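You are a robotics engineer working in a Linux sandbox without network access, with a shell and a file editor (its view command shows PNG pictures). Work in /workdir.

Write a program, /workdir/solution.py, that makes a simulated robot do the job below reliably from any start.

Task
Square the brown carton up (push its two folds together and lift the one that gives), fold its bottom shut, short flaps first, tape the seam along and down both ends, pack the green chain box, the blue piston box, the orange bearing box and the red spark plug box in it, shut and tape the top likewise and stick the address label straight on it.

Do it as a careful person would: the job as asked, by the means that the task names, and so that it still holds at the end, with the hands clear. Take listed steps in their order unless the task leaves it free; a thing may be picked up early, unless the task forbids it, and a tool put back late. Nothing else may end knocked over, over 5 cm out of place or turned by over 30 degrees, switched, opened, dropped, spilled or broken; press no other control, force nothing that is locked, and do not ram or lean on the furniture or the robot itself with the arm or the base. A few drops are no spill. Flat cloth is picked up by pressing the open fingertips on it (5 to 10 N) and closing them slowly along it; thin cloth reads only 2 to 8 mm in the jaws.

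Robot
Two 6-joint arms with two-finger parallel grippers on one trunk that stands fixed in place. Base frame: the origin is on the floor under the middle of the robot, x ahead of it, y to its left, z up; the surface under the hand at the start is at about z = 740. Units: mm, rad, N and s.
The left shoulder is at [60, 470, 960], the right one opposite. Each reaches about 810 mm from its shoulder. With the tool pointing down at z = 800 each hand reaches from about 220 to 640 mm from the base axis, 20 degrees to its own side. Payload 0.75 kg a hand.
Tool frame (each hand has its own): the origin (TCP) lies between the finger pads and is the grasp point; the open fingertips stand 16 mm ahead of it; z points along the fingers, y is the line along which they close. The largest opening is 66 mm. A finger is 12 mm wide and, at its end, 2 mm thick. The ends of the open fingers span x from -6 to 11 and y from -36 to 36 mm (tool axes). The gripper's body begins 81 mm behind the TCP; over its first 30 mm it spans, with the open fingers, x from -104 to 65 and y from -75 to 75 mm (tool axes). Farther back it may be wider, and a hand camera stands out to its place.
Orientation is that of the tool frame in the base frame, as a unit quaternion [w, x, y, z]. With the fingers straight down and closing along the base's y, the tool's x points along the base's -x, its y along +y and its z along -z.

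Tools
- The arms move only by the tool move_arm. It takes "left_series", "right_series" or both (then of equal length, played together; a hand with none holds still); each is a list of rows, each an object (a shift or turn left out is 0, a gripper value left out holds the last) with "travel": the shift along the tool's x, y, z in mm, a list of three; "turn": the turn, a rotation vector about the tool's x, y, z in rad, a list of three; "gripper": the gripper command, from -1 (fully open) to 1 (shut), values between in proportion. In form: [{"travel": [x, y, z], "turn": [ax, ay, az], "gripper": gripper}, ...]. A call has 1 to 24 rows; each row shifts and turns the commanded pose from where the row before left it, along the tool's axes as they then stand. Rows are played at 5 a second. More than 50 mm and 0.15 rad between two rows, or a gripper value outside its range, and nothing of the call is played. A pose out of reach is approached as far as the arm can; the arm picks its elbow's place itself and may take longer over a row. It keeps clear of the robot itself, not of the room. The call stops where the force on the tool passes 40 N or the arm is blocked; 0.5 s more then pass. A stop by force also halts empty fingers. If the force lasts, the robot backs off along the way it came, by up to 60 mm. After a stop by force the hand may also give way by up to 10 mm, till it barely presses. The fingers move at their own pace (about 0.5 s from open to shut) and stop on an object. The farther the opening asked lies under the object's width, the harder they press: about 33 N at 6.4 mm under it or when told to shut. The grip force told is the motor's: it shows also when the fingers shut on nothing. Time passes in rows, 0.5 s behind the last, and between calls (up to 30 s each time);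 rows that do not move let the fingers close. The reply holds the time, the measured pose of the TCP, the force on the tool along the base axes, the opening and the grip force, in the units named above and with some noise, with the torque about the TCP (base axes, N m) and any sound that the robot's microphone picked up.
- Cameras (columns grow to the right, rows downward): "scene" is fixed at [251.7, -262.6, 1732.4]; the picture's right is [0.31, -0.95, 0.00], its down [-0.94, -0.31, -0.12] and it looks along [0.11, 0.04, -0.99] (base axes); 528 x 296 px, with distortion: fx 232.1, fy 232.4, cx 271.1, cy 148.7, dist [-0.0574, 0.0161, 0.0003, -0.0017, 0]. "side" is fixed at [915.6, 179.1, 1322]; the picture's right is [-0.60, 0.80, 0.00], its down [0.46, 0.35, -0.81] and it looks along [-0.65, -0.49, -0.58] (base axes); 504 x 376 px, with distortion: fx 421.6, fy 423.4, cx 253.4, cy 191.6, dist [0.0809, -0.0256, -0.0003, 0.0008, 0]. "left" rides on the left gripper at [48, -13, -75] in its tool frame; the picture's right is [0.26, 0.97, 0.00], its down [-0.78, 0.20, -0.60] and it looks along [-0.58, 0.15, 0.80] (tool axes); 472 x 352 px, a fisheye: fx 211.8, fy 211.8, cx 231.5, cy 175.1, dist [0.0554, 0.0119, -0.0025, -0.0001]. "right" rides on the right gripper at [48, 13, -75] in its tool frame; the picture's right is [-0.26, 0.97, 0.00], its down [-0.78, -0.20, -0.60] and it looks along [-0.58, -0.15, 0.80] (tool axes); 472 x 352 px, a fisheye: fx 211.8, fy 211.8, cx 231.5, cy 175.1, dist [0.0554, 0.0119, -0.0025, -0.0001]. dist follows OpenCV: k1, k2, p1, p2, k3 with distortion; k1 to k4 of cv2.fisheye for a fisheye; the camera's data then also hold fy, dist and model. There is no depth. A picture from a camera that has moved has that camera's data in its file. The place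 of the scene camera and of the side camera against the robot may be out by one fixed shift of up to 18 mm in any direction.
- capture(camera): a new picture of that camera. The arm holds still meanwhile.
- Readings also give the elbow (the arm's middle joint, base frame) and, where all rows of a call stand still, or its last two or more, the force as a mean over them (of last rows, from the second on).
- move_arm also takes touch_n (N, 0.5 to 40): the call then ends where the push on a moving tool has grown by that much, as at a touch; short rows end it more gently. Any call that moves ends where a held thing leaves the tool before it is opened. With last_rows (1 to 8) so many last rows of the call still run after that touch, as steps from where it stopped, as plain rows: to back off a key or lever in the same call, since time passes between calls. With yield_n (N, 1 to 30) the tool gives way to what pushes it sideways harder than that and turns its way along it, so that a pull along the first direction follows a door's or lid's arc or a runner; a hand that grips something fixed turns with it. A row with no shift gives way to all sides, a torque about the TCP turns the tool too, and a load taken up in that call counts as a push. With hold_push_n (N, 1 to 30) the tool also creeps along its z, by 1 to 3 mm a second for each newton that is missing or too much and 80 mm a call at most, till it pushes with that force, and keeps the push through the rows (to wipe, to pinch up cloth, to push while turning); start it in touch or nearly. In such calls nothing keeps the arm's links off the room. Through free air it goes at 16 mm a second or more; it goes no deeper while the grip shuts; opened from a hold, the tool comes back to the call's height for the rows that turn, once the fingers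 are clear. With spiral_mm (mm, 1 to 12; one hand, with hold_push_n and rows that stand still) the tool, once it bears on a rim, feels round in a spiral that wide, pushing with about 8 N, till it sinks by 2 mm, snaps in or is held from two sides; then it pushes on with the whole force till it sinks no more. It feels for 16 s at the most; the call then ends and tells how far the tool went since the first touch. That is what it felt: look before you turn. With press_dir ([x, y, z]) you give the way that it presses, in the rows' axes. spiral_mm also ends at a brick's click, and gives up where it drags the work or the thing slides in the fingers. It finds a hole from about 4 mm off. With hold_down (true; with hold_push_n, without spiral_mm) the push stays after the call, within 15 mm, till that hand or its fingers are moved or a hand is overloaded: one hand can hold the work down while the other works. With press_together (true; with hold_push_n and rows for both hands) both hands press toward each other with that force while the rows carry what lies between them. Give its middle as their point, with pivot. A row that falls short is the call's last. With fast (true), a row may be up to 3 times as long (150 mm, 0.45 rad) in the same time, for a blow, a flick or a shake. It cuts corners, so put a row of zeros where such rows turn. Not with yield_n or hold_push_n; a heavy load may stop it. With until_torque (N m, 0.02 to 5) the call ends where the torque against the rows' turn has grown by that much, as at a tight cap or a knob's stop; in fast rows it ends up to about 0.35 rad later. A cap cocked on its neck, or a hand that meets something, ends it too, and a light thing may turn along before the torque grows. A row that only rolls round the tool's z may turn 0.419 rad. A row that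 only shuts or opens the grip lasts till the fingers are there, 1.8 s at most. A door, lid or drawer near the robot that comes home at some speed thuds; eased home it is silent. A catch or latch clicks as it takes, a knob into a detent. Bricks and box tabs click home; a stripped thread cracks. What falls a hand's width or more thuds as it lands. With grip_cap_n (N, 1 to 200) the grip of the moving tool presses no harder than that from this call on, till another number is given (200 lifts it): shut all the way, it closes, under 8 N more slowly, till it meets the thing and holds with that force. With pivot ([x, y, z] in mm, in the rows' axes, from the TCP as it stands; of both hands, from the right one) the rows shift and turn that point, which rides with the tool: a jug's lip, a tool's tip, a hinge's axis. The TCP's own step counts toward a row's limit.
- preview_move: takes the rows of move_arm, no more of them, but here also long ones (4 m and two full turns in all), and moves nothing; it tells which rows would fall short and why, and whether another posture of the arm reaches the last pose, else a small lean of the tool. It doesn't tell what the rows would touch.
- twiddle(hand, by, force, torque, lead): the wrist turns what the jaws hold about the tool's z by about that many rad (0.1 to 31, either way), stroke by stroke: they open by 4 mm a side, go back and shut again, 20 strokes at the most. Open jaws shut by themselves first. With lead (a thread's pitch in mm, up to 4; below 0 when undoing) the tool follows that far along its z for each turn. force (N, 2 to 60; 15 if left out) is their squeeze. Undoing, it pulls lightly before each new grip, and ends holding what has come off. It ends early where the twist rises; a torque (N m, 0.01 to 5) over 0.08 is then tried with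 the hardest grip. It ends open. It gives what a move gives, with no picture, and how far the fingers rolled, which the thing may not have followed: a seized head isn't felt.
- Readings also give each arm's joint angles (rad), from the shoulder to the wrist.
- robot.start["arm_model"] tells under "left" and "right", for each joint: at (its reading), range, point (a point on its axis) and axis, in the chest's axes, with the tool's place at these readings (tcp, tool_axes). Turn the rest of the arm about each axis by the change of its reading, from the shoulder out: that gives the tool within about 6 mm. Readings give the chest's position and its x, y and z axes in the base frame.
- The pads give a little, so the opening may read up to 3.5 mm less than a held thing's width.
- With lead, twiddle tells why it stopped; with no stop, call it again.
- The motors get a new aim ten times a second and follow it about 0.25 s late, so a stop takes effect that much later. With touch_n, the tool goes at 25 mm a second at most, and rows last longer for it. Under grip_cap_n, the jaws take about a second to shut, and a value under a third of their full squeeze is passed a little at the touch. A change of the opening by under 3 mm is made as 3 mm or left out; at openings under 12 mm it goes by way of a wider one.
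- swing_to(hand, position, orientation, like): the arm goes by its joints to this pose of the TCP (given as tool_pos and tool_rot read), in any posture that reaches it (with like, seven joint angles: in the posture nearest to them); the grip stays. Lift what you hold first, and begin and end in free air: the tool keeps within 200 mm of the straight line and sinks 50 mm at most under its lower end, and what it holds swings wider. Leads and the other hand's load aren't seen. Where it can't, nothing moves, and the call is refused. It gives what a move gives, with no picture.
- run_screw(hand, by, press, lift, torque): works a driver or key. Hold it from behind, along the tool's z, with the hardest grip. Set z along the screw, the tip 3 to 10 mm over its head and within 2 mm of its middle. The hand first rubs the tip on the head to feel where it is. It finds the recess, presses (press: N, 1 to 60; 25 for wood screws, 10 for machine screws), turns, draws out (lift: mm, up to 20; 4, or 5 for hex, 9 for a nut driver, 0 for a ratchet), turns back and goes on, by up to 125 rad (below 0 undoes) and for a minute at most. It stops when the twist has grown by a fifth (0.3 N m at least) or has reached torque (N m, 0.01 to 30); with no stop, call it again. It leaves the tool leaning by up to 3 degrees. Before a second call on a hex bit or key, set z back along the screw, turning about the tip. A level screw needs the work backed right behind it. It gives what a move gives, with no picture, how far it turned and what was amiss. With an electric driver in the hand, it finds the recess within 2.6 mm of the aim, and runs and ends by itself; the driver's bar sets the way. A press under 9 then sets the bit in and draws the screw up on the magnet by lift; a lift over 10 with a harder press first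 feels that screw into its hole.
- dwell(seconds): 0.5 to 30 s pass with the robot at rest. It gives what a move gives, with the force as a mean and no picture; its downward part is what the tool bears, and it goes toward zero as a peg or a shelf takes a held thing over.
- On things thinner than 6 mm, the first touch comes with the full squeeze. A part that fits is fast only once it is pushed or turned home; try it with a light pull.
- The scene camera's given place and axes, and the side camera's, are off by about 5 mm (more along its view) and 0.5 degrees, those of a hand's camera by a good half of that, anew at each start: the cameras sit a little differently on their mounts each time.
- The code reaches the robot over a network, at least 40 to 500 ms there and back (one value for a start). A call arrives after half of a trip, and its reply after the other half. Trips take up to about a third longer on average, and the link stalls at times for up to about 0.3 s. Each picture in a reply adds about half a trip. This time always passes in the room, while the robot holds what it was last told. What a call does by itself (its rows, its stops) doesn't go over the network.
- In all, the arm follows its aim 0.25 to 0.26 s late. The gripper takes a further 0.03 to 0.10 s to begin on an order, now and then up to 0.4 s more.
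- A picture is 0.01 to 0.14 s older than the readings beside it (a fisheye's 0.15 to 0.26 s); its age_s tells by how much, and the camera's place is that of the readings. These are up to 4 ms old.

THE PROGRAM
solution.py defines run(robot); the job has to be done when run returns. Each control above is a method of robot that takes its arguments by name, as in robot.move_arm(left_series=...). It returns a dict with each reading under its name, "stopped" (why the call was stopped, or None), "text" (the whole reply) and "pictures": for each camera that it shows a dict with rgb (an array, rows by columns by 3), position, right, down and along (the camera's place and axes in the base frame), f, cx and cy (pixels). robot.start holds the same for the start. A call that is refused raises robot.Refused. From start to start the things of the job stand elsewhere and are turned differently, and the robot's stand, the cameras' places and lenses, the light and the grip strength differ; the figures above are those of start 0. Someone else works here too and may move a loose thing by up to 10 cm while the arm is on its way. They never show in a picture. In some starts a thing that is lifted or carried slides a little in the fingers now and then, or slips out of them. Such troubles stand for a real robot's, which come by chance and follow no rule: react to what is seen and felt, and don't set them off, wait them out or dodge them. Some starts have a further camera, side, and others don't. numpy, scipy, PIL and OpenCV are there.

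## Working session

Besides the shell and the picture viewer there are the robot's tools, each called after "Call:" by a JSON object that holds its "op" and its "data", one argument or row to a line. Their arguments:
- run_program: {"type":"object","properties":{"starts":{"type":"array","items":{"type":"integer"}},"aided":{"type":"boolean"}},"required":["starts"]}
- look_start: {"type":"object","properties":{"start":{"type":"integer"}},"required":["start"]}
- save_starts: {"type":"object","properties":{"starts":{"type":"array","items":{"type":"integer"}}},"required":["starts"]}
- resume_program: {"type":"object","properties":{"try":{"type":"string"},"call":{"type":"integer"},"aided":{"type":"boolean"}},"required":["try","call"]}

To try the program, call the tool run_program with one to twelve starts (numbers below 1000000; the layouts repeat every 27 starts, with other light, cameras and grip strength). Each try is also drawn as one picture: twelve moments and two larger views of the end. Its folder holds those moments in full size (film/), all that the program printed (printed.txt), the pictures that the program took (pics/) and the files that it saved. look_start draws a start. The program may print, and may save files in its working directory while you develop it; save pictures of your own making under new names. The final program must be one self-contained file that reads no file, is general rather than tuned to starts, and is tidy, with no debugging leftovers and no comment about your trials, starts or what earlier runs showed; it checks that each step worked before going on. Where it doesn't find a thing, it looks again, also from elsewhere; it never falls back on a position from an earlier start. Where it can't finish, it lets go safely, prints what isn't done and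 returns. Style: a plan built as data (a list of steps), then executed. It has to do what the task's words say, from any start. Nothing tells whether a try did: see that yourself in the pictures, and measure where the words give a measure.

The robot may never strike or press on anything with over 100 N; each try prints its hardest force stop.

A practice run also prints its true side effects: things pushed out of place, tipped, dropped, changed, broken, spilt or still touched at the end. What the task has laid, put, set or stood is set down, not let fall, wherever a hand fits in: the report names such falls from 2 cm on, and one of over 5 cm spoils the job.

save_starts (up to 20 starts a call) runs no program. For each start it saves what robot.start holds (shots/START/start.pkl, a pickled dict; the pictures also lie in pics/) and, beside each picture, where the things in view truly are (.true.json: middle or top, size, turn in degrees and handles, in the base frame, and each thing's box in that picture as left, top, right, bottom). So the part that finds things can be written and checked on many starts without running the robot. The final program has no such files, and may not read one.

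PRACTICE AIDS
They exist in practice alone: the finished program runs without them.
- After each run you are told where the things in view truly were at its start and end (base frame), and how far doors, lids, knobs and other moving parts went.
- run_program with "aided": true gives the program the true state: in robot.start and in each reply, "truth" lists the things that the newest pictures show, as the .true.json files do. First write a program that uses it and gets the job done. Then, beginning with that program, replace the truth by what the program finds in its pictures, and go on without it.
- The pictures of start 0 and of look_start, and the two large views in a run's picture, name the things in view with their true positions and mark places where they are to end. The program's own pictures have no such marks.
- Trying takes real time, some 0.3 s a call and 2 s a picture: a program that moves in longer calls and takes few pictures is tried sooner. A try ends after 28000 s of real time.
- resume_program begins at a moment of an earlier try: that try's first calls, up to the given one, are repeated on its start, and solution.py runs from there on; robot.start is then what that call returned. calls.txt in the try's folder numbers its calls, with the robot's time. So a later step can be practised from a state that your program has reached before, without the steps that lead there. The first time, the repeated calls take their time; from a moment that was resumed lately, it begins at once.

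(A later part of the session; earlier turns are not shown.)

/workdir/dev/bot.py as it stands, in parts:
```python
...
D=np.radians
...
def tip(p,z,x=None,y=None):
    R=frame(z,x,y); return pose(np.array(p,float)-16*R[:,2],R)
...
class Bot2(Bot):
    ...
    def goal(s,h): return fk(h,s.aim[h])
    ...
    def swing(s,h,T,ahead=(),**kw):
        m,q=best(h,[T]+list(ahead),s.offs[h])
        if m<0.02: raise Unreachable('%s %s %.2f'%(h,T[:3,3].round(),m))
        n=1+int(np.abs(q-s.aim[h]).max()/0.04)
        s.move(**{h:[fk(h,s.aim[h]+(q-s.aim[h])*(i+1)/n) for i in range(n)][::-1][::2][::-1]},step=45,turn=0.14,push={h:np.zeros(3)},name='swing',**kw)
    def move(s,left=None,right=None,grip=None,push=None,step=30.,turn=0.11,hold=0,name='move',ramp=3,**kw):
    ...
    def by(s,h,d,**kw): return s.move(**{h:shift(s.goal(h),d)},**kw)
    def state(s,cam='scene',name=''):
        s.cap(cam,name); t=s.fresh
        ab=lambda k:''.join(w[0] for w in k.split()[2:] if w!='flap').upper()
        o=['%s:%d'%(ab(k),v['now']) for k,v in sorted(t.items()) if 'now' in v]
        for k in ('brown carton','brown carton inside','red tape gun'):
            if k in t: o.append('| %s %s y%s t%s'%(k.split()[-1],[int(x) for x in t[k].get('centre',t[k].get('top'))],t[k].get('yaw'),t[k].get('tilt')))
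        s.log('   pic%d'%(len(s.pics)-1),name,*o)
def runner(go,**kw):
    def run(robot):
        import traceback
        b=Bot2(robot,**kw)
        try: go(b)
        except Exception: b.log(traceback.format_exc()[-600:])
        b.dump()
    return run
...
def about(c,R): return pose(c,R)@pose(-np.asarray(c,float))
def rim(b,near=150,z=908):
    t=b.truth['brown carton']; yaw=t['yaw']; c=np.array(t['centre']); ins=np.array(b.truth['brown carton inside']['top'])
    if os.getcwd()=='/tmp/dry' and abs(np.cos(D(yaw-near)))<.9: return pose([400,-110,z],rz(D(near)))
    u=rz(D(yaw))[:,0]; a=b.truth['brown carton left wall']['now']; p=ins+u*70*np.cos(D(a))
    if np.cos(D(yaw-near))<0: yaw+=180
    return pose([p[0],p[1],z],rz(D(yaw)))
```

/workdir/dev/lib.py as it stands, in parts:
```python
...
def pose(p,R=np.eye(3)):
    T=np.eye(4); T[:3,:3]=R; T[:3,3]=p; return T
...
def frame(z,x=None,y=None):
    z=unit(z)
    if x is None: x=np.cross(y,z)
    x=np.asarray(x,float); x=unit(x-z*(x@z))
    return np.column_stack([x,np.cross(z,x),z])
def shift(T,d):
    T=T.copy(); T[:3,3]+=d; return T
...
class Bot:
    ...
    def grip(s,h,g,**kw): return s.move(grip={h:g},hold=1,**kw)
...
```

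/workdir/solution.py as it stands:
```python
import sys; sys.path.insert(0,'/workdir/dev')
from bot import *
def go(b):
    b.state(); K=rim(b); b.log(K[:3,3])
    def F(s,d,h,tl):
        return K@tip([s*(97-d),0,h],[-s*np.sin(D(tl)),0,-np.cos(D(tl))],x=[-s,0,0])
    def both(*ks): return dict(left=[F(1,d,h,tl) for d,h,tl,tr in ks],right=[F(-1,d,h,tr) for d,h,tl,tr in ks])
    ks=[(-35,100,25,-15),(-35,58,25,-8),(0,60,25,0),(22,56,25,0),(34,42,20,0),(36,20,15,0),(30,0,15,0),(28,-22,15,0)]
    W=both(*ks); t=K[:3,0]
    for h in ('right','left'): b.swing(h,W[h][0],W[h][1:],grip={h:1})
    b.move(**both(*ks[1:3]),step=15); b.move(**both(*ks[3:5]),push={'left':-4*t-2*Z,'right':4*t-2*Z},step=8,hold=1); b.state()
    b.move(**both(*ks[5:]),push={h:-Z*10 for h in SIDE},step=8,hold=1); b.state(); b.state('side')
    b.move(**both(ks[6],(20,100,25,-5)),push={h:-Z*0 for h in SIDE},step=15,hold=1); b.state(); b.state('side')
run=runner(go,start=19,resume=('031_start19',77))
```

```bash
cd /workdir; dev/s 18 "cols=2,cam=['side'],s=1.2"
```

```text
/workdir/runs/032_start19
   pic0  BB:1 BW:100 FB:0 FT:0 LB:-1 LW:79 RB:-1 RT:-1 RW:79 | carton [344, -167, 861] y-29.0 t90 | inside [380, -105, 906] y-29.0 tNone
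[ 390.74 -110.95  908.  ]
#79 134s/52 swing R tip [ 504 -176 1007] e[-2 -1 -1] F[-14 -10  -6] w0.0
#80 139s/60 swing L tip [ 314   74 1005] e[0 0 0] F[-6  9 -4] w0.0
#81 145s/68 swing L tip [ 288  -22 1005] e[0 1 0] F[-4 14 -4] w0.0
#82 148s/71 swing L tip [ 275  -48 1010] e[ 0 -1  2] F[-3 13 -4] w0.0
#83 150s/75 move L tip [297 -65 969] e[-9 -1  1] F[-6 17 -3] w0.0 R tip [ 478 -160  965] e[ 2 -2 -3] F[11  6  0] w0.0
#84 152s/80 move L tip [312 -91 965] e[-24 -10  14] F[-16  19   5] w0.0 R tip [ 463 -154  962] e[ 17 -12  12] F[20  4 12] w0.0
   pic1  BB:-8 BW:144 FB:-1 LB:1 LT:0 LW:35 RB:11 RT:-1 RW:35 | carton [291, -181, 861] y-6.0 t90 | inside [299, -109, 906] y-6.0 tNone
#86 156s/88 move L tip [327 -80 883] e[-3 -3 -3] F[  6 -16   8] w0.0 R tip [ 450 -149  876] e[ -1  -4 -10] F[5 3 6] w0.0
   pic2  BB:-2 BW:151 FB:-1 LB:2 LT:0 LW:28 RB:3 RT:-1 RW:28 | carton [339, -172, 861] y28.0 t90 | inside [306, -108, 906] y28.0 tNone
   pic3  BB:-2 BW:151 FB:-1 LB:2 LT:0 LW:28 RB:3 RT:-1 RW:28 | carton [339, -172, 861] y28.0 t90 | inside [306, -108, 906] y28.0 tNone
#89 160s/100 move L tip [ 326  -74 1010] e[ 3 -1  2] F[  5 -13   1] w0.0 R tip [ 458 -146 1010] e[0 2 2] F[-14 -11  -6] w0.0
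   pic4  BB:0 BT:0 BW:123 FB:0 LB:1 LW:56 RB:2 RT:-1 RW:56 | carton [365, -196, 861] y41.0 t90 | inside [318, -142, 906] y41.0 tNone
   pic5  BB:0 BT:0 BW:123 FB:0 LB:1 LW:56 RB:2 RT:-1 RW:56 | carton [365, -196, 861] y41.0 t90 | inside [318, -142, 906] y41.0 tNone
00:29:16
```

View /workdir/v/a.png

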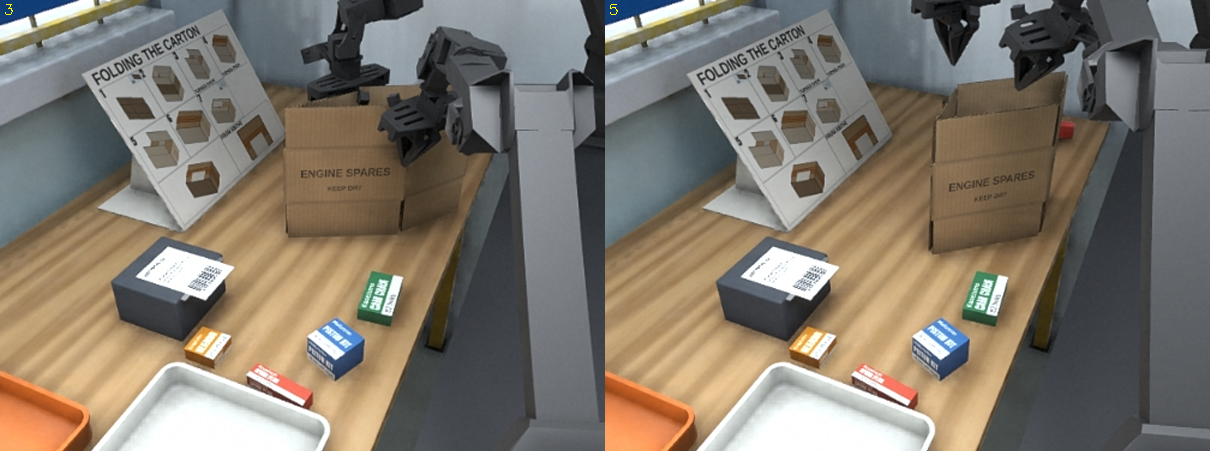

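```bash
cd /workdir; cat runs/019_start19/solution.py; cut -c1-190 runs/019_start19/log.txt | head -20; python3 -c "import mujoco" ; pip list 2>/dev/null | head -40; which gcc g++ cc clang
```

```text
import sys; sys.path.insert(0,'/workdir/dev')
from bot import *
u=-Y; n=X; A=np.array([317,21,946.])
def P(p,s,t=35):
    return pose(p,frame(s*u*np.sin(D(t))-Z*np.cos(D(t)),x=s*u))
g=lambda w:1-2*w/66
L=lambda d=0*Z:P(A+u*45+d,1)
R=lambda th,d=0*Z:P(A+u*(155+140*np.cos(D(th)))+n*140*np.sin(D(th))+d,-1)
def go(b):
    b.swing('left',L(Z*90),[L(),L(Z*40)]); b.swing('right',R(44,Z*90),[R(44),R(141)])
    b.move(left=L(Z*60),right=R(44,Z*60),grip={'left':g(30),'right':g(30)},hold=2)
    b.move(left=L(),right=R(44),step=15,hold=1); b.state('side')
    b.move(grip={'left':1,'right':1},hold=2)
    b.move(left=L(Z*50),right=R(44,Z*50)); b.state('side')
    for ths in ((60,75,90),(105,120),(130,141),(125,110,90)):
        b.move(right=[R(t,Z*50) for t in ths],step=20,hold=1); b.state('side')
    b.move(left=L(),right=R(90),step=15,hold=1); b.state('side')
    b.move(grip={'right':g(30)},hold=2); b.by('right',Z*80); b.state('side')
run=runner(go,start=19,resume=('018_start19',43))
#44 78s/34 swing L tip [ 316  -34 1023] e[-1 -1  0] F[-5 10 -4] w66.0
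#45 81s/38 swing R tip [ 414 -226 1023] e[0 0 0] F[11  4  2] w66.0
#46 82s/39 move L tip [315 -34 992] e[-2 -1 -1] F[ 1 -1  4] w30.0 R tip [ 415 -226  992] e[ 0 -1 -1] F[1 1 4] w30.0
#47 84s/42 move L tip [317 -40 957] e[ 0 -7 24] F[ 0 -2 16] w29.7 R tip [ 426 -219  960] e[11  5 26] F[ 2  2 28] w29.4
   pic0  BB:0 BT:3 BW:136 FB:0 FT:0 LB:0 LT:0 LW:44 RB:1 | carton [318, -79, 861] y-92.0 t90 | inside [390, -82, 906] y-92.0 tNone
#49 87s/47 move L tip [319 -40 953] e[ 2 -6 19] F[ 1 -2 12] w2.7 R tip [ 421 -215  957] e[ 7 10 24] F[ 1  1 26] w2.7
#50 88s/50 move L tip [318 -37 982] e[ 1 -3 -1] F[ 2 -5 -6] w2.4 R tip [ 413 -220  983] e[-1  6  0] F[-3  3 -6] w2.7
   pic1  BB:0 BW:141 FB:-2 FT:0 LB:-2 LT:0 LW:38 RB:0 RT:-1 | carton [316, -76, 891] y-90.0 t91 | inside [389, -76, 934] y-90.0 tNone
#52 91s/56 move R tip [ 460 -127  982] e[ 3 -2 -1] F[-10  -8  -2] w2.7
   pic2  BB:1 BT:0 BW:97 FB:-1 FT:0 LB:-1 LW:82 RB:0 RW:82 | carton [313, -74, 891] y-90.0 t92 | inside [386, -75, 934] y-90.0 tNone
#54 94s/63 move R tip [446 -60 982] e[ 7 -5 -1] F[ -8 -10  -2] w2.4
   pic3  BB:3 BT:0 BW:68 FB:-1 FT:0 LB:-1 LW:111 RB:0 RW:111 | carton [308, -76, 892] y-91.0 t92 | inside [381, -77, 934] y-91.0 tNone
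#56 96s/68 move R tip [414 -20 984] e[ 9 -5  1] F[14  9  1] w2.4
   pic4  BB:3 BT:0 BW:48 FB:-1 FT:0 LB:-1 LW:132 RB:0 RW:132 | carton [302, -78, 893] y-91.0 t93 | inside [376, -80, 934] y-91.0 tNone
#58 100s/75 move R tip [ 457 -126  982] e[ 0 -1 -1] F[12  7  1] w2.4
   pic5  BB:2 BT:0 BW:95 FB:-1 FT:0 LB:-1 LW:84 RB:0 RW:84 | carton [309, -77, 893] y-91.0 t92 | inside [382, -78, 935] y-91.0 tNone
#60 102s/81 move L tip [320 -38 953] e[ 3 -4 20] F[ 1  1 15] w2.7 R tip [ 464 -123  956] e[ 7  1 23] F[ 5  2 19] w2.7
   pic6  BB:1 BT:8 BW:94 FB:0 FT:-4 LB:-1 LW:85 RB:0 RW:85 | carton [318, -78, 861] y-91.0 t90 | inside [390, -79, 906] y-91.0 tNone
#62 105s/87 move R tip [ 458 -128  933] e[ 1 -3  0] F[2 1 6] w29.4
#63 106s/90 move R tip [ 460 -129 1012] e[ 3 -4 -1] F[ 1 -1 -6] w29.7which: no gcc in (/usr/local/sbin:/usr/local/bin:/usr/sbin:/usr/bin:/sbin:/bin)
which: no g++ in (/usr/local/sbin:/usr/local/bin:/usr/sbin:/usr/bin:/sbin:/bin)
which: no cc in (/usr/local/sbin:/usr/local/bin:/usr/sbin:/usr/bin:/sbin:/bin)
which: no clang in (/usr/local/sbin:/usr/local/bin:/usr/sbin:/usr/bin:/sbin:/bin)
```

```bash
cd /tmp; python3 -c "import mujoco; print('mujoco', mujoco.__version__)" 2>&1 | tail -1; python3 -c "
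import importlib.metadata as m
print(sorted((d.metadata['Name'],d.version) for d in m.distributions()))"; python3 --version
```

```text
mujoco 3.10.0
[('PyOpenGL', '3.1.10'), ('absl-py', '2.2.2'), ('etils', '1.12.0'), ('fsspec', '2024.12.0'), ('glfw', '2.10.0'), ('importlib_resources', '6.4.4'), ('mujoco', '3.10.0'), ('numpy', '2.3.5'), ('opencv-python-headless', '4.12.0.88'), ('pillow', '12.3.0'), ('scipy', '1.16.1'), ('typing_extensions', '4.15.0'), ('zipp', '3.21.0')]
Python 3.13.15
```

```bash
cd /workdir; cat > solution.py <<'E'
import sys; sys.path.insert(0,'/workdir/dev')
from bot import *
u=-Y; n=X; A=np.array([317,21,946.])
def P(p,s,t=35):
    return pose(p,frame(s*u*np.sin(D(t))-Z*np.cos(D(t)),x=s*u))
g=lambda w:1-2*w/66
L=lambda d=0*Z:P(A+u*45+d,1)
R=lambda th,d=0*Z:P(A+u*(155+140*np.cos(D(th)))+n*140*np.sin(D(th))+d,-1)
def go(b):
    b.move(right=[R(t,Z*50) for t in (146,151)],step=20,hold=1); b.state()
    b.move(right=[R(t,Z*50) for t in (140,125,110,90)],step=20,hold=1)
    b.move(left=L(Z*20),right=R(90,Z*20),step=10,hold=1); b.state()
    b.move(grip={'right':g(20),'left':g(20)},hold=2); b.move(left=shift(b.goal('left'),Z*50),right=shift(b.goal('right'),Z*50)); b.by('left',Y*150+Z*30); b.state()
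    K=rim(b,-90); c=K[:3,3]; k0=np.degrees(rv(K[:3,:3])[2])
    T=K@pose([0,-72,55],frame(-Z,x=-X))
    way=[shift(T,Z*20)]+[shift(about(c,rz(D((-30-k0)*k)))@T,Z*20+k*(np.array([395,-110,908])-c)) for k in np.linspace(.2,1,5)]
    b.swing('right',shift(T,Z*70),[T]+way,grip={'right':0}); b.move(right=T,step=12,hold=1); b.grip('right',1)
    b.move(right=way,step=15,hold=1)
    b.by('right',-Z*19,step=8,hold=1)
    b.move(grip={'right':0},hold=2); b.by('right',Z*70); b.state()
    K=rim(b); b.log(K[:3,3])
    def F(s,d,h,tl):
        return K@tip([s*(97-d),0,h],[-s*np.sin(D(tl)),0,-np.cos(D(tl))],x=[-s,0,0])
    def both(*ks): return dict(left=[F(1,d,h,tl) for d,h,tl,tr in ks],right=[F(-1,d,h,tr) for d,h,tl,tr in ks])
    ks=[(-35,100,25,-15),(-35,58,25,-8),(-5,58,25,0),(22,56,25,0),(34,42,20,0),(36,15,15,0),(30,0,15,0),(28,-22,15,0)]
    W=both(*ks); t=K[:3,0]
    for h in ('right','left'): b.swing(h,W[h][0],W[h][1:],grip={h:g(60)})
    b.move(**both(*ks[1:3]),step=15); b.state(); b.move(**both(*ks[3:5]),push={'left':-3*t-2*Z,'right':3*t-2*Z},step=8,hold=1); b.state()
    b.move(**both(ks[5]),push={h:-Z*6 for h in SIDE},step=8,hold=1); b.state()
    b.move(grip={'left':1,'right':1},hold=2)
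    b.move(**both(*ks[6:]),push={h:-Z*10 for h in SIDE},step=8,hold=1); b.state(); b.state('side')
    b.move(**both(ks[6],(20,100,25,-5)),push={h:-Z*0 for h in SIDE},step=15,hold=1); b.state(); b.state('side')
run=runner(go,start=19,resume=('019_start19',57))
E
python3 dev/dry.py 3
```

```text
   pic9  BB:3 BT:0 BW:48 FB:-1 FT:0 LB:-1 LT:0 LW:132 RB:0 RT:-1 RW:132 | carton [302, -78, 893] y-91.0 t93 | inside [376, -80, 934] y-91.0 tNone | gun [439, -456, 769] y10.0 t0
   pic10  BB:3 BT:0 BW:48 FB:-1 FT:0 LB:-1 LT:0 LW:132 RB:0 RT:-1 RW:132 | carton [302, -78, 893] y-91.0 t93 | inside [376, -80, 934] y-91.0 tNone | gun [439, -456, 769] y10.0 t0
```

Call:
{"op": "resume_program", "data": {
  "try": "019_start19",
  "call": 57,
  "aided": true
}}

```text
start 19: the program ran to its end; ended at 164 s after 34 calls; force stops 0; side effects: none; picture: runs/033_start19/film.png
truly, at the start (base frame, mm): brown carton middle [405.0, -80.0, 742.0], turned -90.0 degrees; green chain box middle [299.0, 87.0, 751.0], turned -84.0 degrees; brown carton inside top [360.0, -80.0, 813.0], turned -90.0 degrees; blue piston box middle [319.0, 219.0, 761.0], turned 156.0 degrees; orange bearing box middle [482.0, 279.0, 750.0], turned -90.0 degrees; red spark plug box middle [361.0, 304.0, 752.0], turned 171.0 degrees; address label middle [550.0, 220.0, 815.0], turned -90.0 degrees; brown carton left bottom flap middle [323.0, -50.0, 748.0], turned to 0.0 degrees (shut 90.0, open 0.0); brown carton front bottom flap middle [319.0, -80.0, 742.0], turned to 0.0 degrees (shut 90.0, open 0.0); brown carton left wall middle [405.0, -50.0, 748.0], turned to 2.0 degrees (shut 90.0, open 0.0); brown carton back bottom flap middle [319.0, -220.0, 751.0], turned to 0.0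 degrees (shut 90.0, open 0.0); brown carton left top flap middle [487.0, -50.0, 748.0], turned to 0.0 degrees (shut 90.0, open 0.0); brown carton back wall middle [405.0, -220.0, 751.0], turned to 178.0 degrees (shut 90.0, open 0.0); brown carton front top flap middle [491.0, -80.0, 742.0], turned to 0.0 degrees (shut 90.0, open 0.0); brown carton back top flap middle [491.0, -220.0, 751.0], turned to 0.0 degrees (shut 90.0, open 0.0); label feeder middle [576.0, 220.0, 777.0], turned -90.0 degrees
truly, at the end (base frame, mm): brown carton middle [368.0, -196.0, 861.0], turned -16.0 degrees; green chain box middle [299.0, 87.0, 751.0], turned -84.0 degrees; brown carton inside top [388.0, -127.0, 906.0], turned -16.0 degrees; blue piston box middle [319.0, 219.0, 761.0], turned 156.0 degrees; orange bearing box middle [482.0, 279.0, 750.0], turned -90.0 degrees; red spark plug box middle [361.0, 304.0, 752.0], turned 171.0 degrees; address label middle [550.0, 220.0, 815.0], turned -90.0 degrees; brown carton right bottom flap middle [459.0, -146.0, 925.0], turned to 61.7 degrees (shut 90.0, open 0.0); brown carton left bottom flap middle [322.0, -109.0, 927.0], turned to 57.5 degrees (shut 90.0, open 0.0); brown carton front bottom flap middle [368.0, -196.0, 948.0], turned to -1.1 degrees (shut 90.0, open 0.0); brown carton back bottom flap middle [414.0, -59.0, 948.0], turned to -1.4 degrees (shut 90.0, open 0.0); brown carton right wall middle [489.0, -156.0, 861.0], turned to 87.2 degrees (shut 90.0, open 0.0); brown carton left wall middle [293.0, -99.0, 861.0], turned to 87.2 degrees (shut 90.0, open 0.0); brown carton back wall middle [414.0, -60.0, 861.0], turned to 92.8 degrees (shut 90.0, open 0.0); brown carton right top flap middle [489.0, -157.0, 779.0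], turned to -1.3 degrees (shut 90.0, open 0.0); brown carton left top flap middle [293.0, -99.0, 779.0], turned to -0.5 degrees (shut 90.0, open 0.0)
truly, parts that move: brown carton left bottom flap turns from 90 (shut) to 0 (open) degrees: 0 at the start, -2.2 to 103 on the way, 57.5 at the end; brown carton front bottom flap turns from 90 (shut) to 0 (open) degrees: 0 at the start, -3.1 to 1 on the way, -1.1 at the end; brown carton left wall turns from 90 (shut) to 0 (open) degrees: 2 at the start, 2 to 135 on the way, 87.2 at the end; brown carton back bottom flap turns from 90 (shut) to 0 (open) degrees: 0 at the start, -7.3 to 7.3 on the way, -1.4 at the end; brown carton left top flap turns from 90 (shut) to 0 (open) degrees: 0 at the start, -0.5 to 0 on the way, -0.5 at the end; brown carton back wall turns from 90 (shut) to 0 (open) degrees: 178 at the start, 45 to 178 on the way, 92.8 at the end; brown carton front top flap turns from 90 (shut) to 0 (open) degrees: 0 at the start, -0.6 to 3.2 on the way, 0.2 at the end; brown carton back top flap turns from 90 (shut) to 0 (open) degrees: 0 at the start, -0.3 to 5.9 on the way, 1.2 at the end
```

```bash
cd /workdir; dev/s 40 "cols=2,cam=['side'],s=1.2"
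```

```text
/workdir/runs/033_start19
#58 99s/200 move R tip [405 -16 986] e[ 19 -13   3] F[16  7  1] w2.7
   pic0  BB:4 BT:0 BW:45 FB:0 FT:0 LB:-1 LW:135 RB:0 RW:135 | carton [298, -80, 893] y-91.0 t93 | inside [372, -81, 934] y-91.0 tNone
#60 102s/209 move R tip [ 457 -125  983] e[ 0 -1  0] F[12  8  2] w2.4
#61 104s/214 move L tip [315 -37 955] e[-2 -4  2] F[ 1 -1  6] w2.4 R tip [ 459 -125  958] e[2 0 5] F[3 2 8] w2.4
   pic1  BB:0 BT:1 BW:95 FB:0 FT:0 LB:-1 LW:84 RB:0 RW:84 | carton [313, -77, 863] y-91.0 t90 | inside [385, -78, 907] y-91.0 tNone
#63 107s/221 move R tip [ 458 -126  953] e[ 1 -1  0] F[1 1 5] w19.5 L tip [315 -37 955] e[-2 -4  2] F[-2  2 -1] w19.5
#64 109s/224 move L tip [ 314  -36 1005] e[-2 -3  2] F[ 2 -1 -5] w19.5 R tip [ 460 -126 1001] e[ 3 -1 -1] F[ 0  0 -6] w19.5
#65 111s/227 move L tip [ 317  115 1033] e[ 0 -1  0] F[ 6 -8  2] w19.5
   pic2  BB:0 BT:1 BW:95 FB:0 LB:-1 LW:84 RB:0 RT:-1 RW:84 | carton [313, -76, 861] y-91.0 t90 | inside [384, -77, 906] y-91.0 tNone
#67 115s/233 swing R tip [ 313  -81 1017] e[1 1 0] F[ -6 -10  -4] w32.4
#68 117s/236 move R tip [312 -83 945] e[ 0 -1 -2] F[2 1 4] w32.4
#69 119s/238 move R tip [312 -83 944] e[ 0 -1 -3] F[1 0 4] w2.4
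#70 122s/245 move R tip [ 361 -175  965] e[ 1 -2 -2] F[8 9 0] w2.4
#71 124s/249 move R tip [ 361 -175  948] e[ 2 -2  0] F[2 1 4] w2.4
#72 126s/252 move R tip [ 360 -174  947] e[ 1 -2 -1] F[1 2 4] w32.4
#73 128s/254 move R tip [ 360 -174 1021] e[ 1 -2  3] F[-1  0 -4] w32.4
   pic3  BB:0 BW:95 FB:0 FT:0 LB:-1 LT:0 LW:84 RB:0 RW:84 | carton [348, -175, 861] y-30.0 t90 | inside [385, -113, 906] y-30.0 tNone
[ 390.92 -116.42  908.  ]
#75 130s/258 swing R tip [ 506 -184 1008] e[ 1 -2  0] F[-14  -9  -6] w59.4
#76 136s/264 swing L tip [ 310   50 1016] e[1 0 0] F[-5 10 -4] w59.4
#77 142s/272 swing L tip [ 291  -25 1009] e[2 0 1] F[-4 12 -3] w59.4
#78 145s/276 swing L tip [ 276  -50 1009] e[-1  1  1] F[-4 15 -4] w59.4
#79 147s/279 move L tip [300 -63 965] e[-3  2 -1] F[-6 14 -4] w59.4 R tip [ 483 -172  966] e[ 3 -4  0] F[-13 -11  -5] w59.4
   pic4  BB:0 BW:95 FB:0 LB:6 LT:0 LW:85 RB:6 RT:-1 RW:85 | carton [348, -186, 862] y-26.0 t90 | inside [379, -121, 906] y-26.0 tNone
#81 150s/287 move L tip [333 -87 952] e[-4 -2  2] F[-11  20  -3] w59.4 R tip [ 447 -149  952] e[ 1 -1  2] F[15  8  5] w59.4
   pic5  BB:-3 BW:95 FB:-2 LB:43 LT:0 LW:84 RB:49 RT:-1 RW:84 | carton [349, -187, 861] y-25.0 t90 | inside [379, -122, 906] y-25.0 tNone
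#83 153s/294 move L tip [342 -86 922] e[ 4  0 -1] F[-7 16  2] w59.4 R tip [ 438 -145  921] e[-5  2 -2] F[1 0 8] w59.7
   pic6  BB:-2 BW:93 FB:-1 LB:74 LT:0 LW:86 RB:80 RT:-1 RW:86 | carton [354, -187, 861] y-25.0 t90 | inside [385, -122, 906] y-25.0 tNone
#85 156s/301 move L tip [347 -83 916] e[ 9  2 -7] F[ 2 -2  5] w0.0 R tip [ 440 -150  917] e[-4 -3 -6] F[-1 -2  6] w0.0
#86 158s/305 move L tip [345 -79 901] e[13  3 15] F[  8 -11  18] w0.0 R tip [ 445 -147  893] e[-6  3  7] F[-2  2 24] w0.0
   pic7  BB:-2 BW:92 FB:-1 LB:103 LT:0 LW:87 RB:110 RT:-1 RW:87 | carton [368, -194, 861] y-17.0 t90 | inside [389, -126, 906] y-17.0 tNone
   pic8  BB:-2 BW:92 FB:-1 LB:103 LT:0 LW:87 RB:110 RT:-1 RW:87 | carton [368, -194, 861] y-17.0 t90 | inside [389, -126, 906] y-17.0 tNone
#89 162s/315 move L tip [ 326  -77 1009] e[2 1 1] F[ 0  2 -5] w0.0 R tip [ 457 -156 1008] e[-1 -1  0] F[-13 -10  -6] w0.0
   pic9  BB:-1 BW:92 FB:-1 LB:57 LT:0 LW:87 RB:61 RT:-1 RW:87 | carton [368, -196, 861] y-16.0 t90 | inside [388, -127, 906] y-16.0 tNone
   pic10  BB:-1 BW:92 FB:-1 LB:57 LT:0 LW:87 RB:61 RT:-1 RW:87 | carton [368, -196, 861] y-16.0 t90 | inside [388, -127, 906] y-16.0 tNone
00:37:37
```

View /workdir/v/a.png

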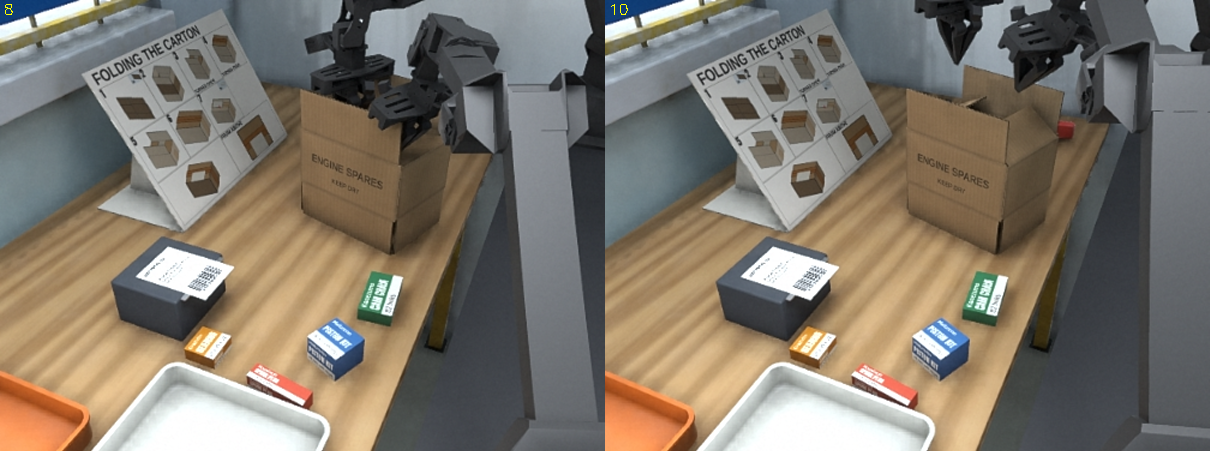

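```bash
cd /workdir; cat > solution.py <<'E'
import sys; sys.path.insert(0,'/workdir/dev')
from bot import *
g=lambda w:1-2*w/66
def go(b):
    b.state(); K=rim(b,z=912); b.log(K[:3,3])
    def F(s,d,h,tl):
        return K@tip([0,s*(74-d),h],[0,-s*np.sin(D(tl)),-np.cos(D(tl))],x=[0,-s,0])
    def both(*ks): return dict(left=[F(-1,*k) for k in ks],right=[F(1,*k) for k in ks])
    ks=[(-50,110,40),(-35,56,40),(-8,56,40),(8,55,40),(22,52,40),(36,38,40),(44,20,40),(46,2,40)]
    W=both(*ks); w=K[:3,1]
    b.move(left=shift(b.goal('left'),Y*100+Z*30),right=shift(b.goal('right'),-Y*60-X*40+Z*30))
    for h in ('right','left'): b.swing(h,W[h][0],W[h][1:],grip={h:g(60)})
    b.move(**both(*ks[1:3]),step=15); b.state()
    b.move(**both(*ks[3:5]),push={'left':5*w-1*Z,'right':-5*w-1*Z},step=8,hold=1); b.state(); b.state('side')
    b.move(**both(*ks[5:6]),push={'left':6*w-4*Z,'right':-6*w-4*Z},step=8,hold=1); b.state()
    b.move(**both(*ks[6:]),push={h:-Z*9 for h in SIDE},step=8,hold=1); b.state(); b.state('side')
run=runner(go,start=19,resume=('033_start19',91))
E
python3 dev/dry.py 3
```

```text
   pic5  BB:-1 BT:1 BW:92 FB:-1 FT:0 LB:57 LT:0 LW:87 RB:61 RT:-1 RW:87 | carton [368, -196, 861] y-16.0 t90 | inside [388, -127, 906] y-16.0 tNone | gun [439, -456, 769] y10.0 t0
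   pic6  BB:-1 BT:1 BW:92 FB:-1 FT:0 LB:57 LT:0 LW:87 RB:61 RT:-1 RW:87 | carton [368, -196, 861] y-16.0 t90 | inside [388, -127, 906] y-16.0 tNone | gun [439, -456, 769] y10.0 t0
```

Call:
{"op": "resume_program", "data": {
  "try": "033_start19",
  "call": 91,
  "aided": true
}}

```text
start 19: the program ran to its end; ended at 194 s after 12 calls; force stops 0; side effects: carton back bottom is still touched; carton front bottom is still touched; picture: runs/034_start19/film.png
truly, at the start (base frame, mm): brown carton middle [405.0, -80.0, 742.0], turned -90.0 degrees; green chain box middle [299.0, 87.0, 751.0], turned -84.0 degrees; brown carton inside top [360.0, -80.0, 813.0], turned -90.0 degrees; blue piston box middle [319.0, 219.0, 761.0], turned 156.0 degrees; orange bearing box middle [482.0, 279.0, 750.0], turned -90.0 degrees; red spark plug box middle [361.0, 304.0, 752.0], turned 171.0 degrees; address label middle [550.0, 220.0, 815.0], turned -90.0 degrees; brown carton left bottom flap middle [323.0, -50.0, 748.0], turned to 0.0 degrees (shut 90.0, open 0.0); brown carton front bottom flap middle [319.0, -80.0, 742.0], turned to 0.0 degrees (shut 90.0, open 0.0); brown carton left wall middle [405.0, -50.0, 748.0], turned to 2.0 degrees (shut 90.0, open 0.0); brown carton back bottom flap middle [319.0, -220.0, 751.0], turned to 0.0 degrees (shut 90.0, open 0.0); brown carton left top flap middle [487.0, -50.0, 748.0], turned to 0.0 degrees (shut 90.0, open 0.0); brown carton back wall middle [405.0, -220.0, 751.0], turned to 178.0 degrees (shut 90.0, open 0.0); brown carton front top flap middle [491.0, -80.0, 742.0], turned to 0.0 degrees (shut 90.0, open 0.0); brown carton back top flap middle [491.0, -220.0, 751.0], turned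 to 0.0 degrees (shut 90.0, open 0.0); label feeder middle [576.0, 220.0, 777.0], turned -90.0 degrees
truly, at the end (base frame, mm): brown carton middle [391.0, -185.0, 862.0], turned -18.0 degrees; green chain box middle [299.0, 87.0, 751.0], turned -84.0 degrees; brown carton inside top [412.0, -117.0, 906.0], turned -18.0 degrees; blue piston box middle [319.0, 219.0, 761.0], turned 156.0 degrees; orange bearing box middle [482.0, 279.0, 750.0], turned -90.0 degrees; red spark plug box middle [361.0, 304.0, 752.0], turned 171.0 degrees; address label middle [550.0, 220.0, 815.0], turned -90.0 degrees; brown carton front bottom flap middle [391.0, -183.0, 948.0], turned to 3.5 degrees (shut 90.0, open 0.0); brown carton back bottom flap middle [436.0, -51.0, 948.0], turned to 3.1 degrees (shut 90.0, open 0.0); brown carton back wall middle [436.0, -49.0, 861.0], turned to 91.0 degrees (shut 90.0, open 0.0); brown carton right bottom flap middle [481.0, -138.0, 925.0], turned to 61.7 degrees (shut 90.0, open 0.0); brown carton left bottom flap middle [345.0, -96.0, 927.0], turned to 57.5 degrees (shut 90.0, open 0.0); brown carton right wall middle [511.0, -148.0, 862.0], turned to 89.0 degrees (shut 90.0, open 0.0); brown carton left wall middle [316.0, -86.0, 862.0], turned to 89.0 degrees (shut 90.0, open 0.0); brown carton front top flap middle [391.0, -185.0, 775.0], turned to -0.4 degrees (shut 90.0, open 0.0); brown carton back top flap middle [436.0, -50.0, 775.0], turned to 1.0 degrees (shut 90.0, open 0.0)
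truly, parts that move: brown carton left bottom flap turns from 90 (shut) to 0 (open) degrees: 0 at the start, -1.4 to 103 on the way, 57.5 at the end; brown carton front bottom flap turns from 90 (shut) to 0 (open) degrees: 0 at the start, -2 to 5.2 on the way, 3.5 at the end; brown carton left wall turns from 90 (shut) to 0 (open) degrees: 2 at the start, 2 to 135 on the way, 89 at the end; brown carton back bottom flap turns from 90 (shut) to 0 (open) degrees: 0 at the start, -3 to 5.6 on the way, 3.1 at the end; brown carton left top flap turns from 90 (shut) to 0 (open) degrees: 0 at the start, -0.5 to 0 on the way, -0.5 at the end; brown carton back wall turns from 90 (shut) to 0 (open) degrees: 178 at the start, 45 to 178 on the way, 91 at the end; brown carton front top flap turns from 90 (shut) to 0 (open) degrees: 0 at the start, -0.4 to 0.2 on the way, -0.4 at the end; brown carton back top flap turns from 90 (shut) to 0 (open) degrees: 0 at the start, -0.3 to 2.4 on the way, 1 at the end
```

```bash
cd /workdir; dev/s 40 "cols=2,cam=['side'],s=1.2"
```

```text
/workdir/runs/034_start19
   pic0  BB:-1 BW:92 FB:-1 LB:57 LT:0 LW:87 RB:61 RT:-1 RW:87 | carton [368, -196, 861] y-16.0 t90 | inside [388, -127, 906] y-16.0 tNone
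[ 391.29 -127.94  912.  ]
#93 166s/116 move L tip [ 324   21 1039] e[ 0 -1  1] F[  5 -12   3] w0.0 R tip [ 416 -214 1039] e[-2  1  1] F[10  8  4] w0.0
#94 171s/123 swing R tip [ 356 -247 1024] e[-1  0  2] F[8 3 2] w60.6
#95 177s/130 swing L tip [ 361    3 1018] e[2 0 3] F[-3  5  0] w59.7
#96 183s/135 swing L tip [ 406   -8 1018] e[0 1 2] F[-14  12  -5] w59.7
#97 185s/137 swing L tip [ 428   -9 1025] e[3 0 3] F[ 0 -1  1] w59.7
#98 187s/141 move L tip [412 -50 969] e[-2 -1  1] F[-14  14  -4] w59.7 R tip [ 369 -206  966] e[ 1  1 -2] F[-7 -5 -1] w60.6
   pic1  BB:-1 BT:1 BW:92 FB:-1 FT:0 LB:57 LW:87 RB:61 RW:87 | carton [368, -196, 861] y-16.0 t90 | inside [388, -127, 906] y-16.0 tNone
#100 190s/148 move L tip [436 -54 962] e[30 24 -2] F[-9 29 -1] w59.7 R tip [ 385 -196  956] e[  8 -17  -8] F[-13 -24  -1] w60.3
   pic2  BB:5 BT:2 BW:90 FB:5 FT:0 LB:57 LW:89 RB:61 RW:89 | carton [389, -194, 861] y-17.0 t90 | inside [410, -126, 906] y-17.0 tNone
   pic3  BB:5 BT:2 BW:90 FB:5 FT:0 LB:57 LW:89 RB:61 RW:89 | carton [389, -194, 861] y-17.0 t90 | inside [411, -125, 906] y-17.0 tNone
#103 194s/156 move L tip [459 -46 939] e[ 56  45 -11] F[ 12 -10   3] w59.7 R tip [ 390 -191  936] e[  9 -26 -13] F[-1  0 -2] w60.6 stopped in row 4 (left hand): the arm was blocked (hand on something outside); the comman
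Traceback (most recent call last):
  File "/workdir/dev/bot.py", line 119, in run
    try: go(b)
         ~~^^^
  File "solution.py", line 15, in go
    b.move(**both(*ks[5:6]),push={'left':6*w-4*Z,'right':-6*w-4*Z},step=8,hold=1); b.state()
    ~~~~~~^^^^^^^^^^^^^^^^^^^^^^^^^^^^^^^^^^^^^^^^^^^^^^^^^^^^^^^^^^^^^^^^^^^^^^^
  File "/workdir/dev/bot.py", line 105, in move
    if r['stopped'] or 'out of reach' in r['text']: raise RuntimeError('stopped')
                                                    ^^^^^^^^^^^^^^^^^^^^^^^^^^^^^
RuntimeError: stopped

00:41:50
```

View /workdir/v/a.png

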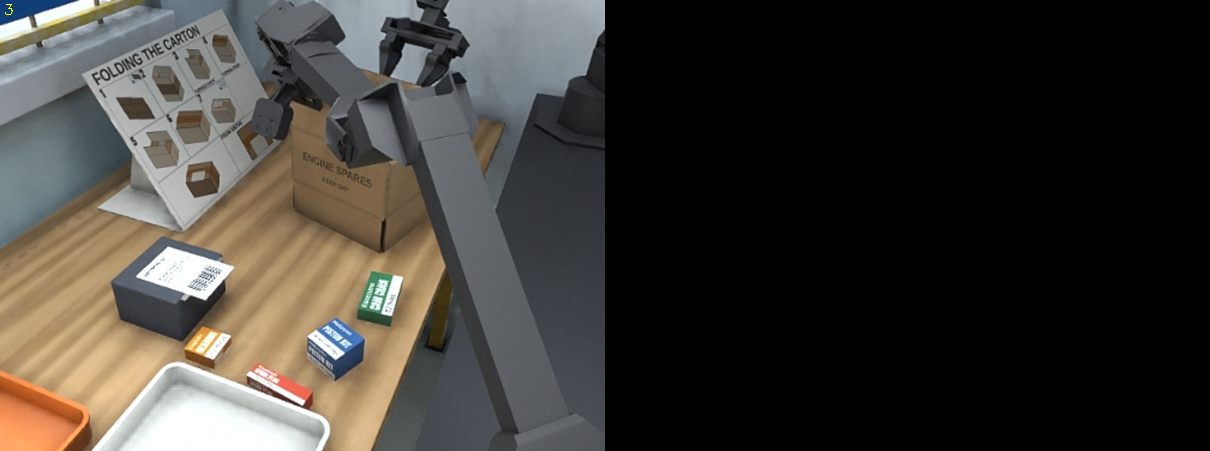

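```bash
cd /workdir; cat > solution.py <<'E'
import sys; sys.path.insert(0,'/workdir/dev')
from bot import *
g=lambda w:1-2*w/66
def stroke(b,K,axis,ks,force=0,swing=False,opening=60):
    W={};P={}
    for h,s in (('left',1),('right',-1)):
        o=K[:3,0]*s if axis=='t' else -K[:3,1]*s; hinge=K[:3,3]+(o*100 if axis=='t' else o*72+Z*4); W[h]=[]
        for phi,r,off,tl,tr in ks:
            a=D(phi); e=-o*np.sin(a)+Z*np.cos(a); m=o*np.cos(a)+Z*np.sin(a); tl=D(tl if s>0 else tr)
            W[h].append(tip(hinge+e*r+m*off,-o*np.sin(tl)-Z*np.cos(tl),x=-o))
        P[h]=-m*force
    if swing:
        for h in ('right','left'): b.swing(h,W[h][0],W[h][1:],grip={h:g(opening)})
    else: b.move(**W,push=P,step=10,hold=1,ramp=5)
def go(b):
    b.state(); K=rim(b); b.log(K[:3,3])
    ks=[(0,110,-25,30,20),(0,50,-25,30,20),(-20,52,-8,30,20),(-40,52,-6,30,20),(-60,52,-4,30,20),(-78,52,-2,30,20)]
    stroke(b,K,'w',ks,swing=True); stroke(b,K,'w',ks[1:2]); b.state(); stroke(b,K,'w',ks[2:4],-5); b.state(); stroke(b,K,'w',ks[4:],-7); b.state(); b.state('side')
    stroke(b,K,'w',[ks[4],ks[3],(-20,55,-10,30,20),(0,100,-10,35,20)]); b.state(); K=rim(b)
    b.move(left=shift(b.goal('left'),Y*100+Z*20))
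    ks=[(0,100,35,25,-15),(0,58,35,25,-8),(0,58,10,25,0),(25,56,8,25,0),(50,54,6,22,0),(75,52,4,20,0),(100,50,2,15,0),(120,48,2,15,0),(140,48,2,15,0)]
    stroke(b,K,'t',ks,swing=True); stroke(b,K,'t',ks[1:3]); stroke(b,K,'t',ks[3:5],4); b.state(); stroke(b,K,'t',ks[5:7],6); b.state(); stroke(b,K,'t',ks[7:],6); b.state(); b.state('side')
    stroke(b,K,'t',[ks[7],ks[6],ks[5],(20,110,0,25,-5)]); b.state(); b.state('side')
run=runner(go,start=19,resume=('033_start19',74))
E
python3 dev/dry.py 8
```

```text
    for h in ('right','left'): b.swing(h,W[h][0],W[h][1:],grip={h:g(opening)})
                               ~~~~~~~^^^^^^^^^^^^^^^^^^^^^^^^^^^^^^^^^^^^^^^^
  File "/workdir/dev/bot.py", line 67, in swing
    if m<0.02: raise Unreachable('%s %s %.2f'%(h,T[:3,3].round(),m))
               ^^^^^^^^^^^^^^^^^^^^^^^^^^^^^^^^^^^^^^^^^^^^^^^^^^^^^
bot.Unreachable: left [ 418.  -69. 1036.] -2.00
```

```bash
cd /workdir; python3 - <<'E'
s=open('solution.py').read()
s=s.replace("W[h].append(tip(hinge+e*r+m*off,-o*np.sin(tl)-Z*np.cos(tl),x=-o))","az=rz(D(100))[:,0] if (h,axis)==('left','w') else o\n            W[h].append(tip(hinge+e*r+m*off,-az*np.sin(tl)-Z*np.cos(tl),x=-az))")
s=s.replace("grip={h:g(opening)}","grip={h:g(opening if axis=='t' else 0)}")
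s=s.replace("ks=[(0,110,-25,30,20),(0,50,-25,30,20),(-20,52,-8,30,20),(-40,52,-6,30,20),(-60,52,-4,30,20),(-78,52,-2,30,20)]","ks=[(0,100,-40,42,20),(0,50,-36,40,20),(-20,52,-18,38,20),(-40,52,-8,32,20),(-60,52,-4,30,20),(-78,52,-2,30,20)]").replace("(-20,55,-10,30,20),(0,100,-10,35,20)","(-20,55,-22,38,20),(0,100,-20,42,20)")
open('solution.py','w').write(s)
E
python3 dev/dry.py 5
```

```text
   pic9  BB:0 BT:1 BW:95 FB:0 FT:0 LB:-1 LT:0 LW:84 RB:0 RT:-1 RW:84 | carton [348, -175, 861] y-30.0 t90 | inside [385, -113, 906] y-30.0 tNone | gun [439, -456, 769] y10.0 t0
#100 55s/0 move L tip [ 335  -85 1041] e[-2  0 29] F[0 0 0] w0.0 R tip [ 446 -145 1023] e[ 0  2 11] F[0 0 0] w0.0 
   pic10  BB:0 BT:1 BW:95 FB:0 FT:0 LB:-1 LT:0 LW:84 RB:0 RT:-1 RW:84 | carton [348, -175, 861] y-30.0 t90 | inside [385, -113, 906] y-30.0 tNone | gun [439, -456, 769] y10.0 t0
   pic11  BB:0 BT:1 BW:95 FB:0 FT:0 LB:-1 LT:0 LW:84 RB:0 RT:-1 RW:84 | carton [348, -175, 861] y-30.0 t90 | inside [385, -113, 906] y-30.0 tNone | gun [439, -456, 769] y10.0 t0
```

Call:
{"op": "resume_program", "data": {
  "try": "033_start19",
  "call": 74,
  "aided": true
}}

```text
start 19: the program ran to its end; ended at 192 s after 28 calls; force stops 0; side effects: none; picture: runs/035_start19/film.png
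truly, at the start (base frame, mm): brown carton middle [405.0, -80.0, 742.0], turned -90.0 degrees; green chain box middle [299.0, 87.0, 751.0], turned -84.0 degrees; brown carton inside top [360.0, -80.0, 813.0], turned -90.0 degrees; blue piston box middle [319.0, 219.0, 761.0], turned 156.0 degrees; orange bearing box middle [482.0, 279.0, 750.0], turned -90.0 degrees; red spark plug box middle [361.0, 304.0, 752.0], turned 171.0 degrees; address label middle [550.0, 220.0, 815.0], turned -90.0 degrees; brown carton left bottom flap middle [323.0, -50.0, 748.0], turned to 0.0 degrees (shut 90.0, open 0.0); brown carton front bottom flap middle [319.0, -80.0, 742.0], turned to 0.0 degrees (shut 90.0, open 0.0); brown carton left wall middle [405.0, -50.0, 748.0], turned to 2.0 degrees (shut 90.0, open 0.0); brown carton back bottom flap middle [319.0, -220.0, 751.0], turned to 0.0 degrees (shut 90.0, open 0.0); brown carton left top flap middle [487.0, -50.0, 748.0], turned to 0.0 degrees (shut 90.0, open 0.0); brown carton back wall middle [405.0, -220.0, 751.0], turned to 178.0 degrees (shut 90.0, open 0.0); brown carton front top flap middle [491.0, -80.0, 742.0], turned to 0.0 degrees (shut 90.0, open 0.0); brown carton back top flap middle [491.0, -220.0, 751.0], turned to 0.0 degrees (shut 90.0, open 0.0); label feeder middle [576.0, 220.0, 777.0], turned -90.0 degrees
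truly, at the end (base frame, mm): brown carton middle [348.0, -184.0, 861.0], turned -28.0 degrees; green chain box middle [299.0, 87.0, 751.0], turned -84.0 degrees; brown carton inside top [382.0, -121.0, 906.0], turned -28.0 degrees; blue piston box middle [319.0, 219.0, 761.0], turned 156.0 degrees; orange bearing box middle [482.0, 279.0, 750.0], turned -90.0 degrees; red spark plug box middle [361.0, 304.0, 752.0], turned 171.0 degrees; address label middle [550.0, 220.0, 815.0], turned -90.0 degrees; brown carton right bottom flap middle [444.0, -153.0, 912.0], turned to 83.2 degrees (shut 90.0, open 0.0); brown carton left bottom flap middle [326.0, -92.0, 913.0], turned to 81.7 degrees (shut 90.0, open 0.0); brown carton back bottom flap middle [434.0, -39.0, 938.0], turned to -44.6 degrees (shut 90.0, open 0.0); brown carton front bottom flap middle [337.0, -205.0, 938.0], turned to -43.2 degrees (shut 90.0, open 0.0); brown carton left wall middle [296.0, -74.0, 861.0], turned to 87.3 degrees (shut 90.0, open 0.0); brown carton right wall middle [475.0, -171.0, 861.0], turned to 87.3 degrees (shut 90.0, open 0.0); brown carton back wall middle [422.0, -61.0, 861.0], turned to 92.7 degrees (shut 90.0, open 0.0); brown carton left top flap middle [295.0, -73.0, 779.0], turned to -0.5 degrees (shut 90.0, open 0.0); brown carton right top flap middle [475.0, -171.0, 779.0], turned to -1.3 degrees (shut 90.0, open 0.0)
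truly, parts that move: brown carton left bottom flap turns from 90 (shut) to 0 (open) degrees: 0 at the start, -1.4 to 145.8 on the way, 81.7 at the end; brown carton front bottom flap turns from 90 (shut) to 0 (open) degrees: 0 at the start, -81.9 to 0 on the way, -43.2 at the end; brown carton left wall turns from 90 (shut) to 0 (open) degrees: 2 at the start, 2 to 135 on the way, 87.3 at the end; brown carton back bottom flap turns from 90 (shut) to 0 (open) degrees: 0 at the start, -84 to 4.8 on the way, -44.6 at the end; brown carton left top flap turns from 90 (shut) to 0 (open) degrees: 0 at the start, -0.5 to 0 on the way, -0.5 at the end; brown carton back wall turns from 90 (shut) to 0 (open) degrees: 178 at the start, 45 to 178 on the way, 92.7 at the end; brown carton front top flap turns from 90 (shut) to 0 (open) degrees: 0 at the start, -0.2 to 1.8 on the way, 0.9 at the end; brown carton back top flap turns from 90 (shut) to 0 (open) degrees: 0 at the start, -0.3 to 1.9 on the way, 0.6 at the end
```

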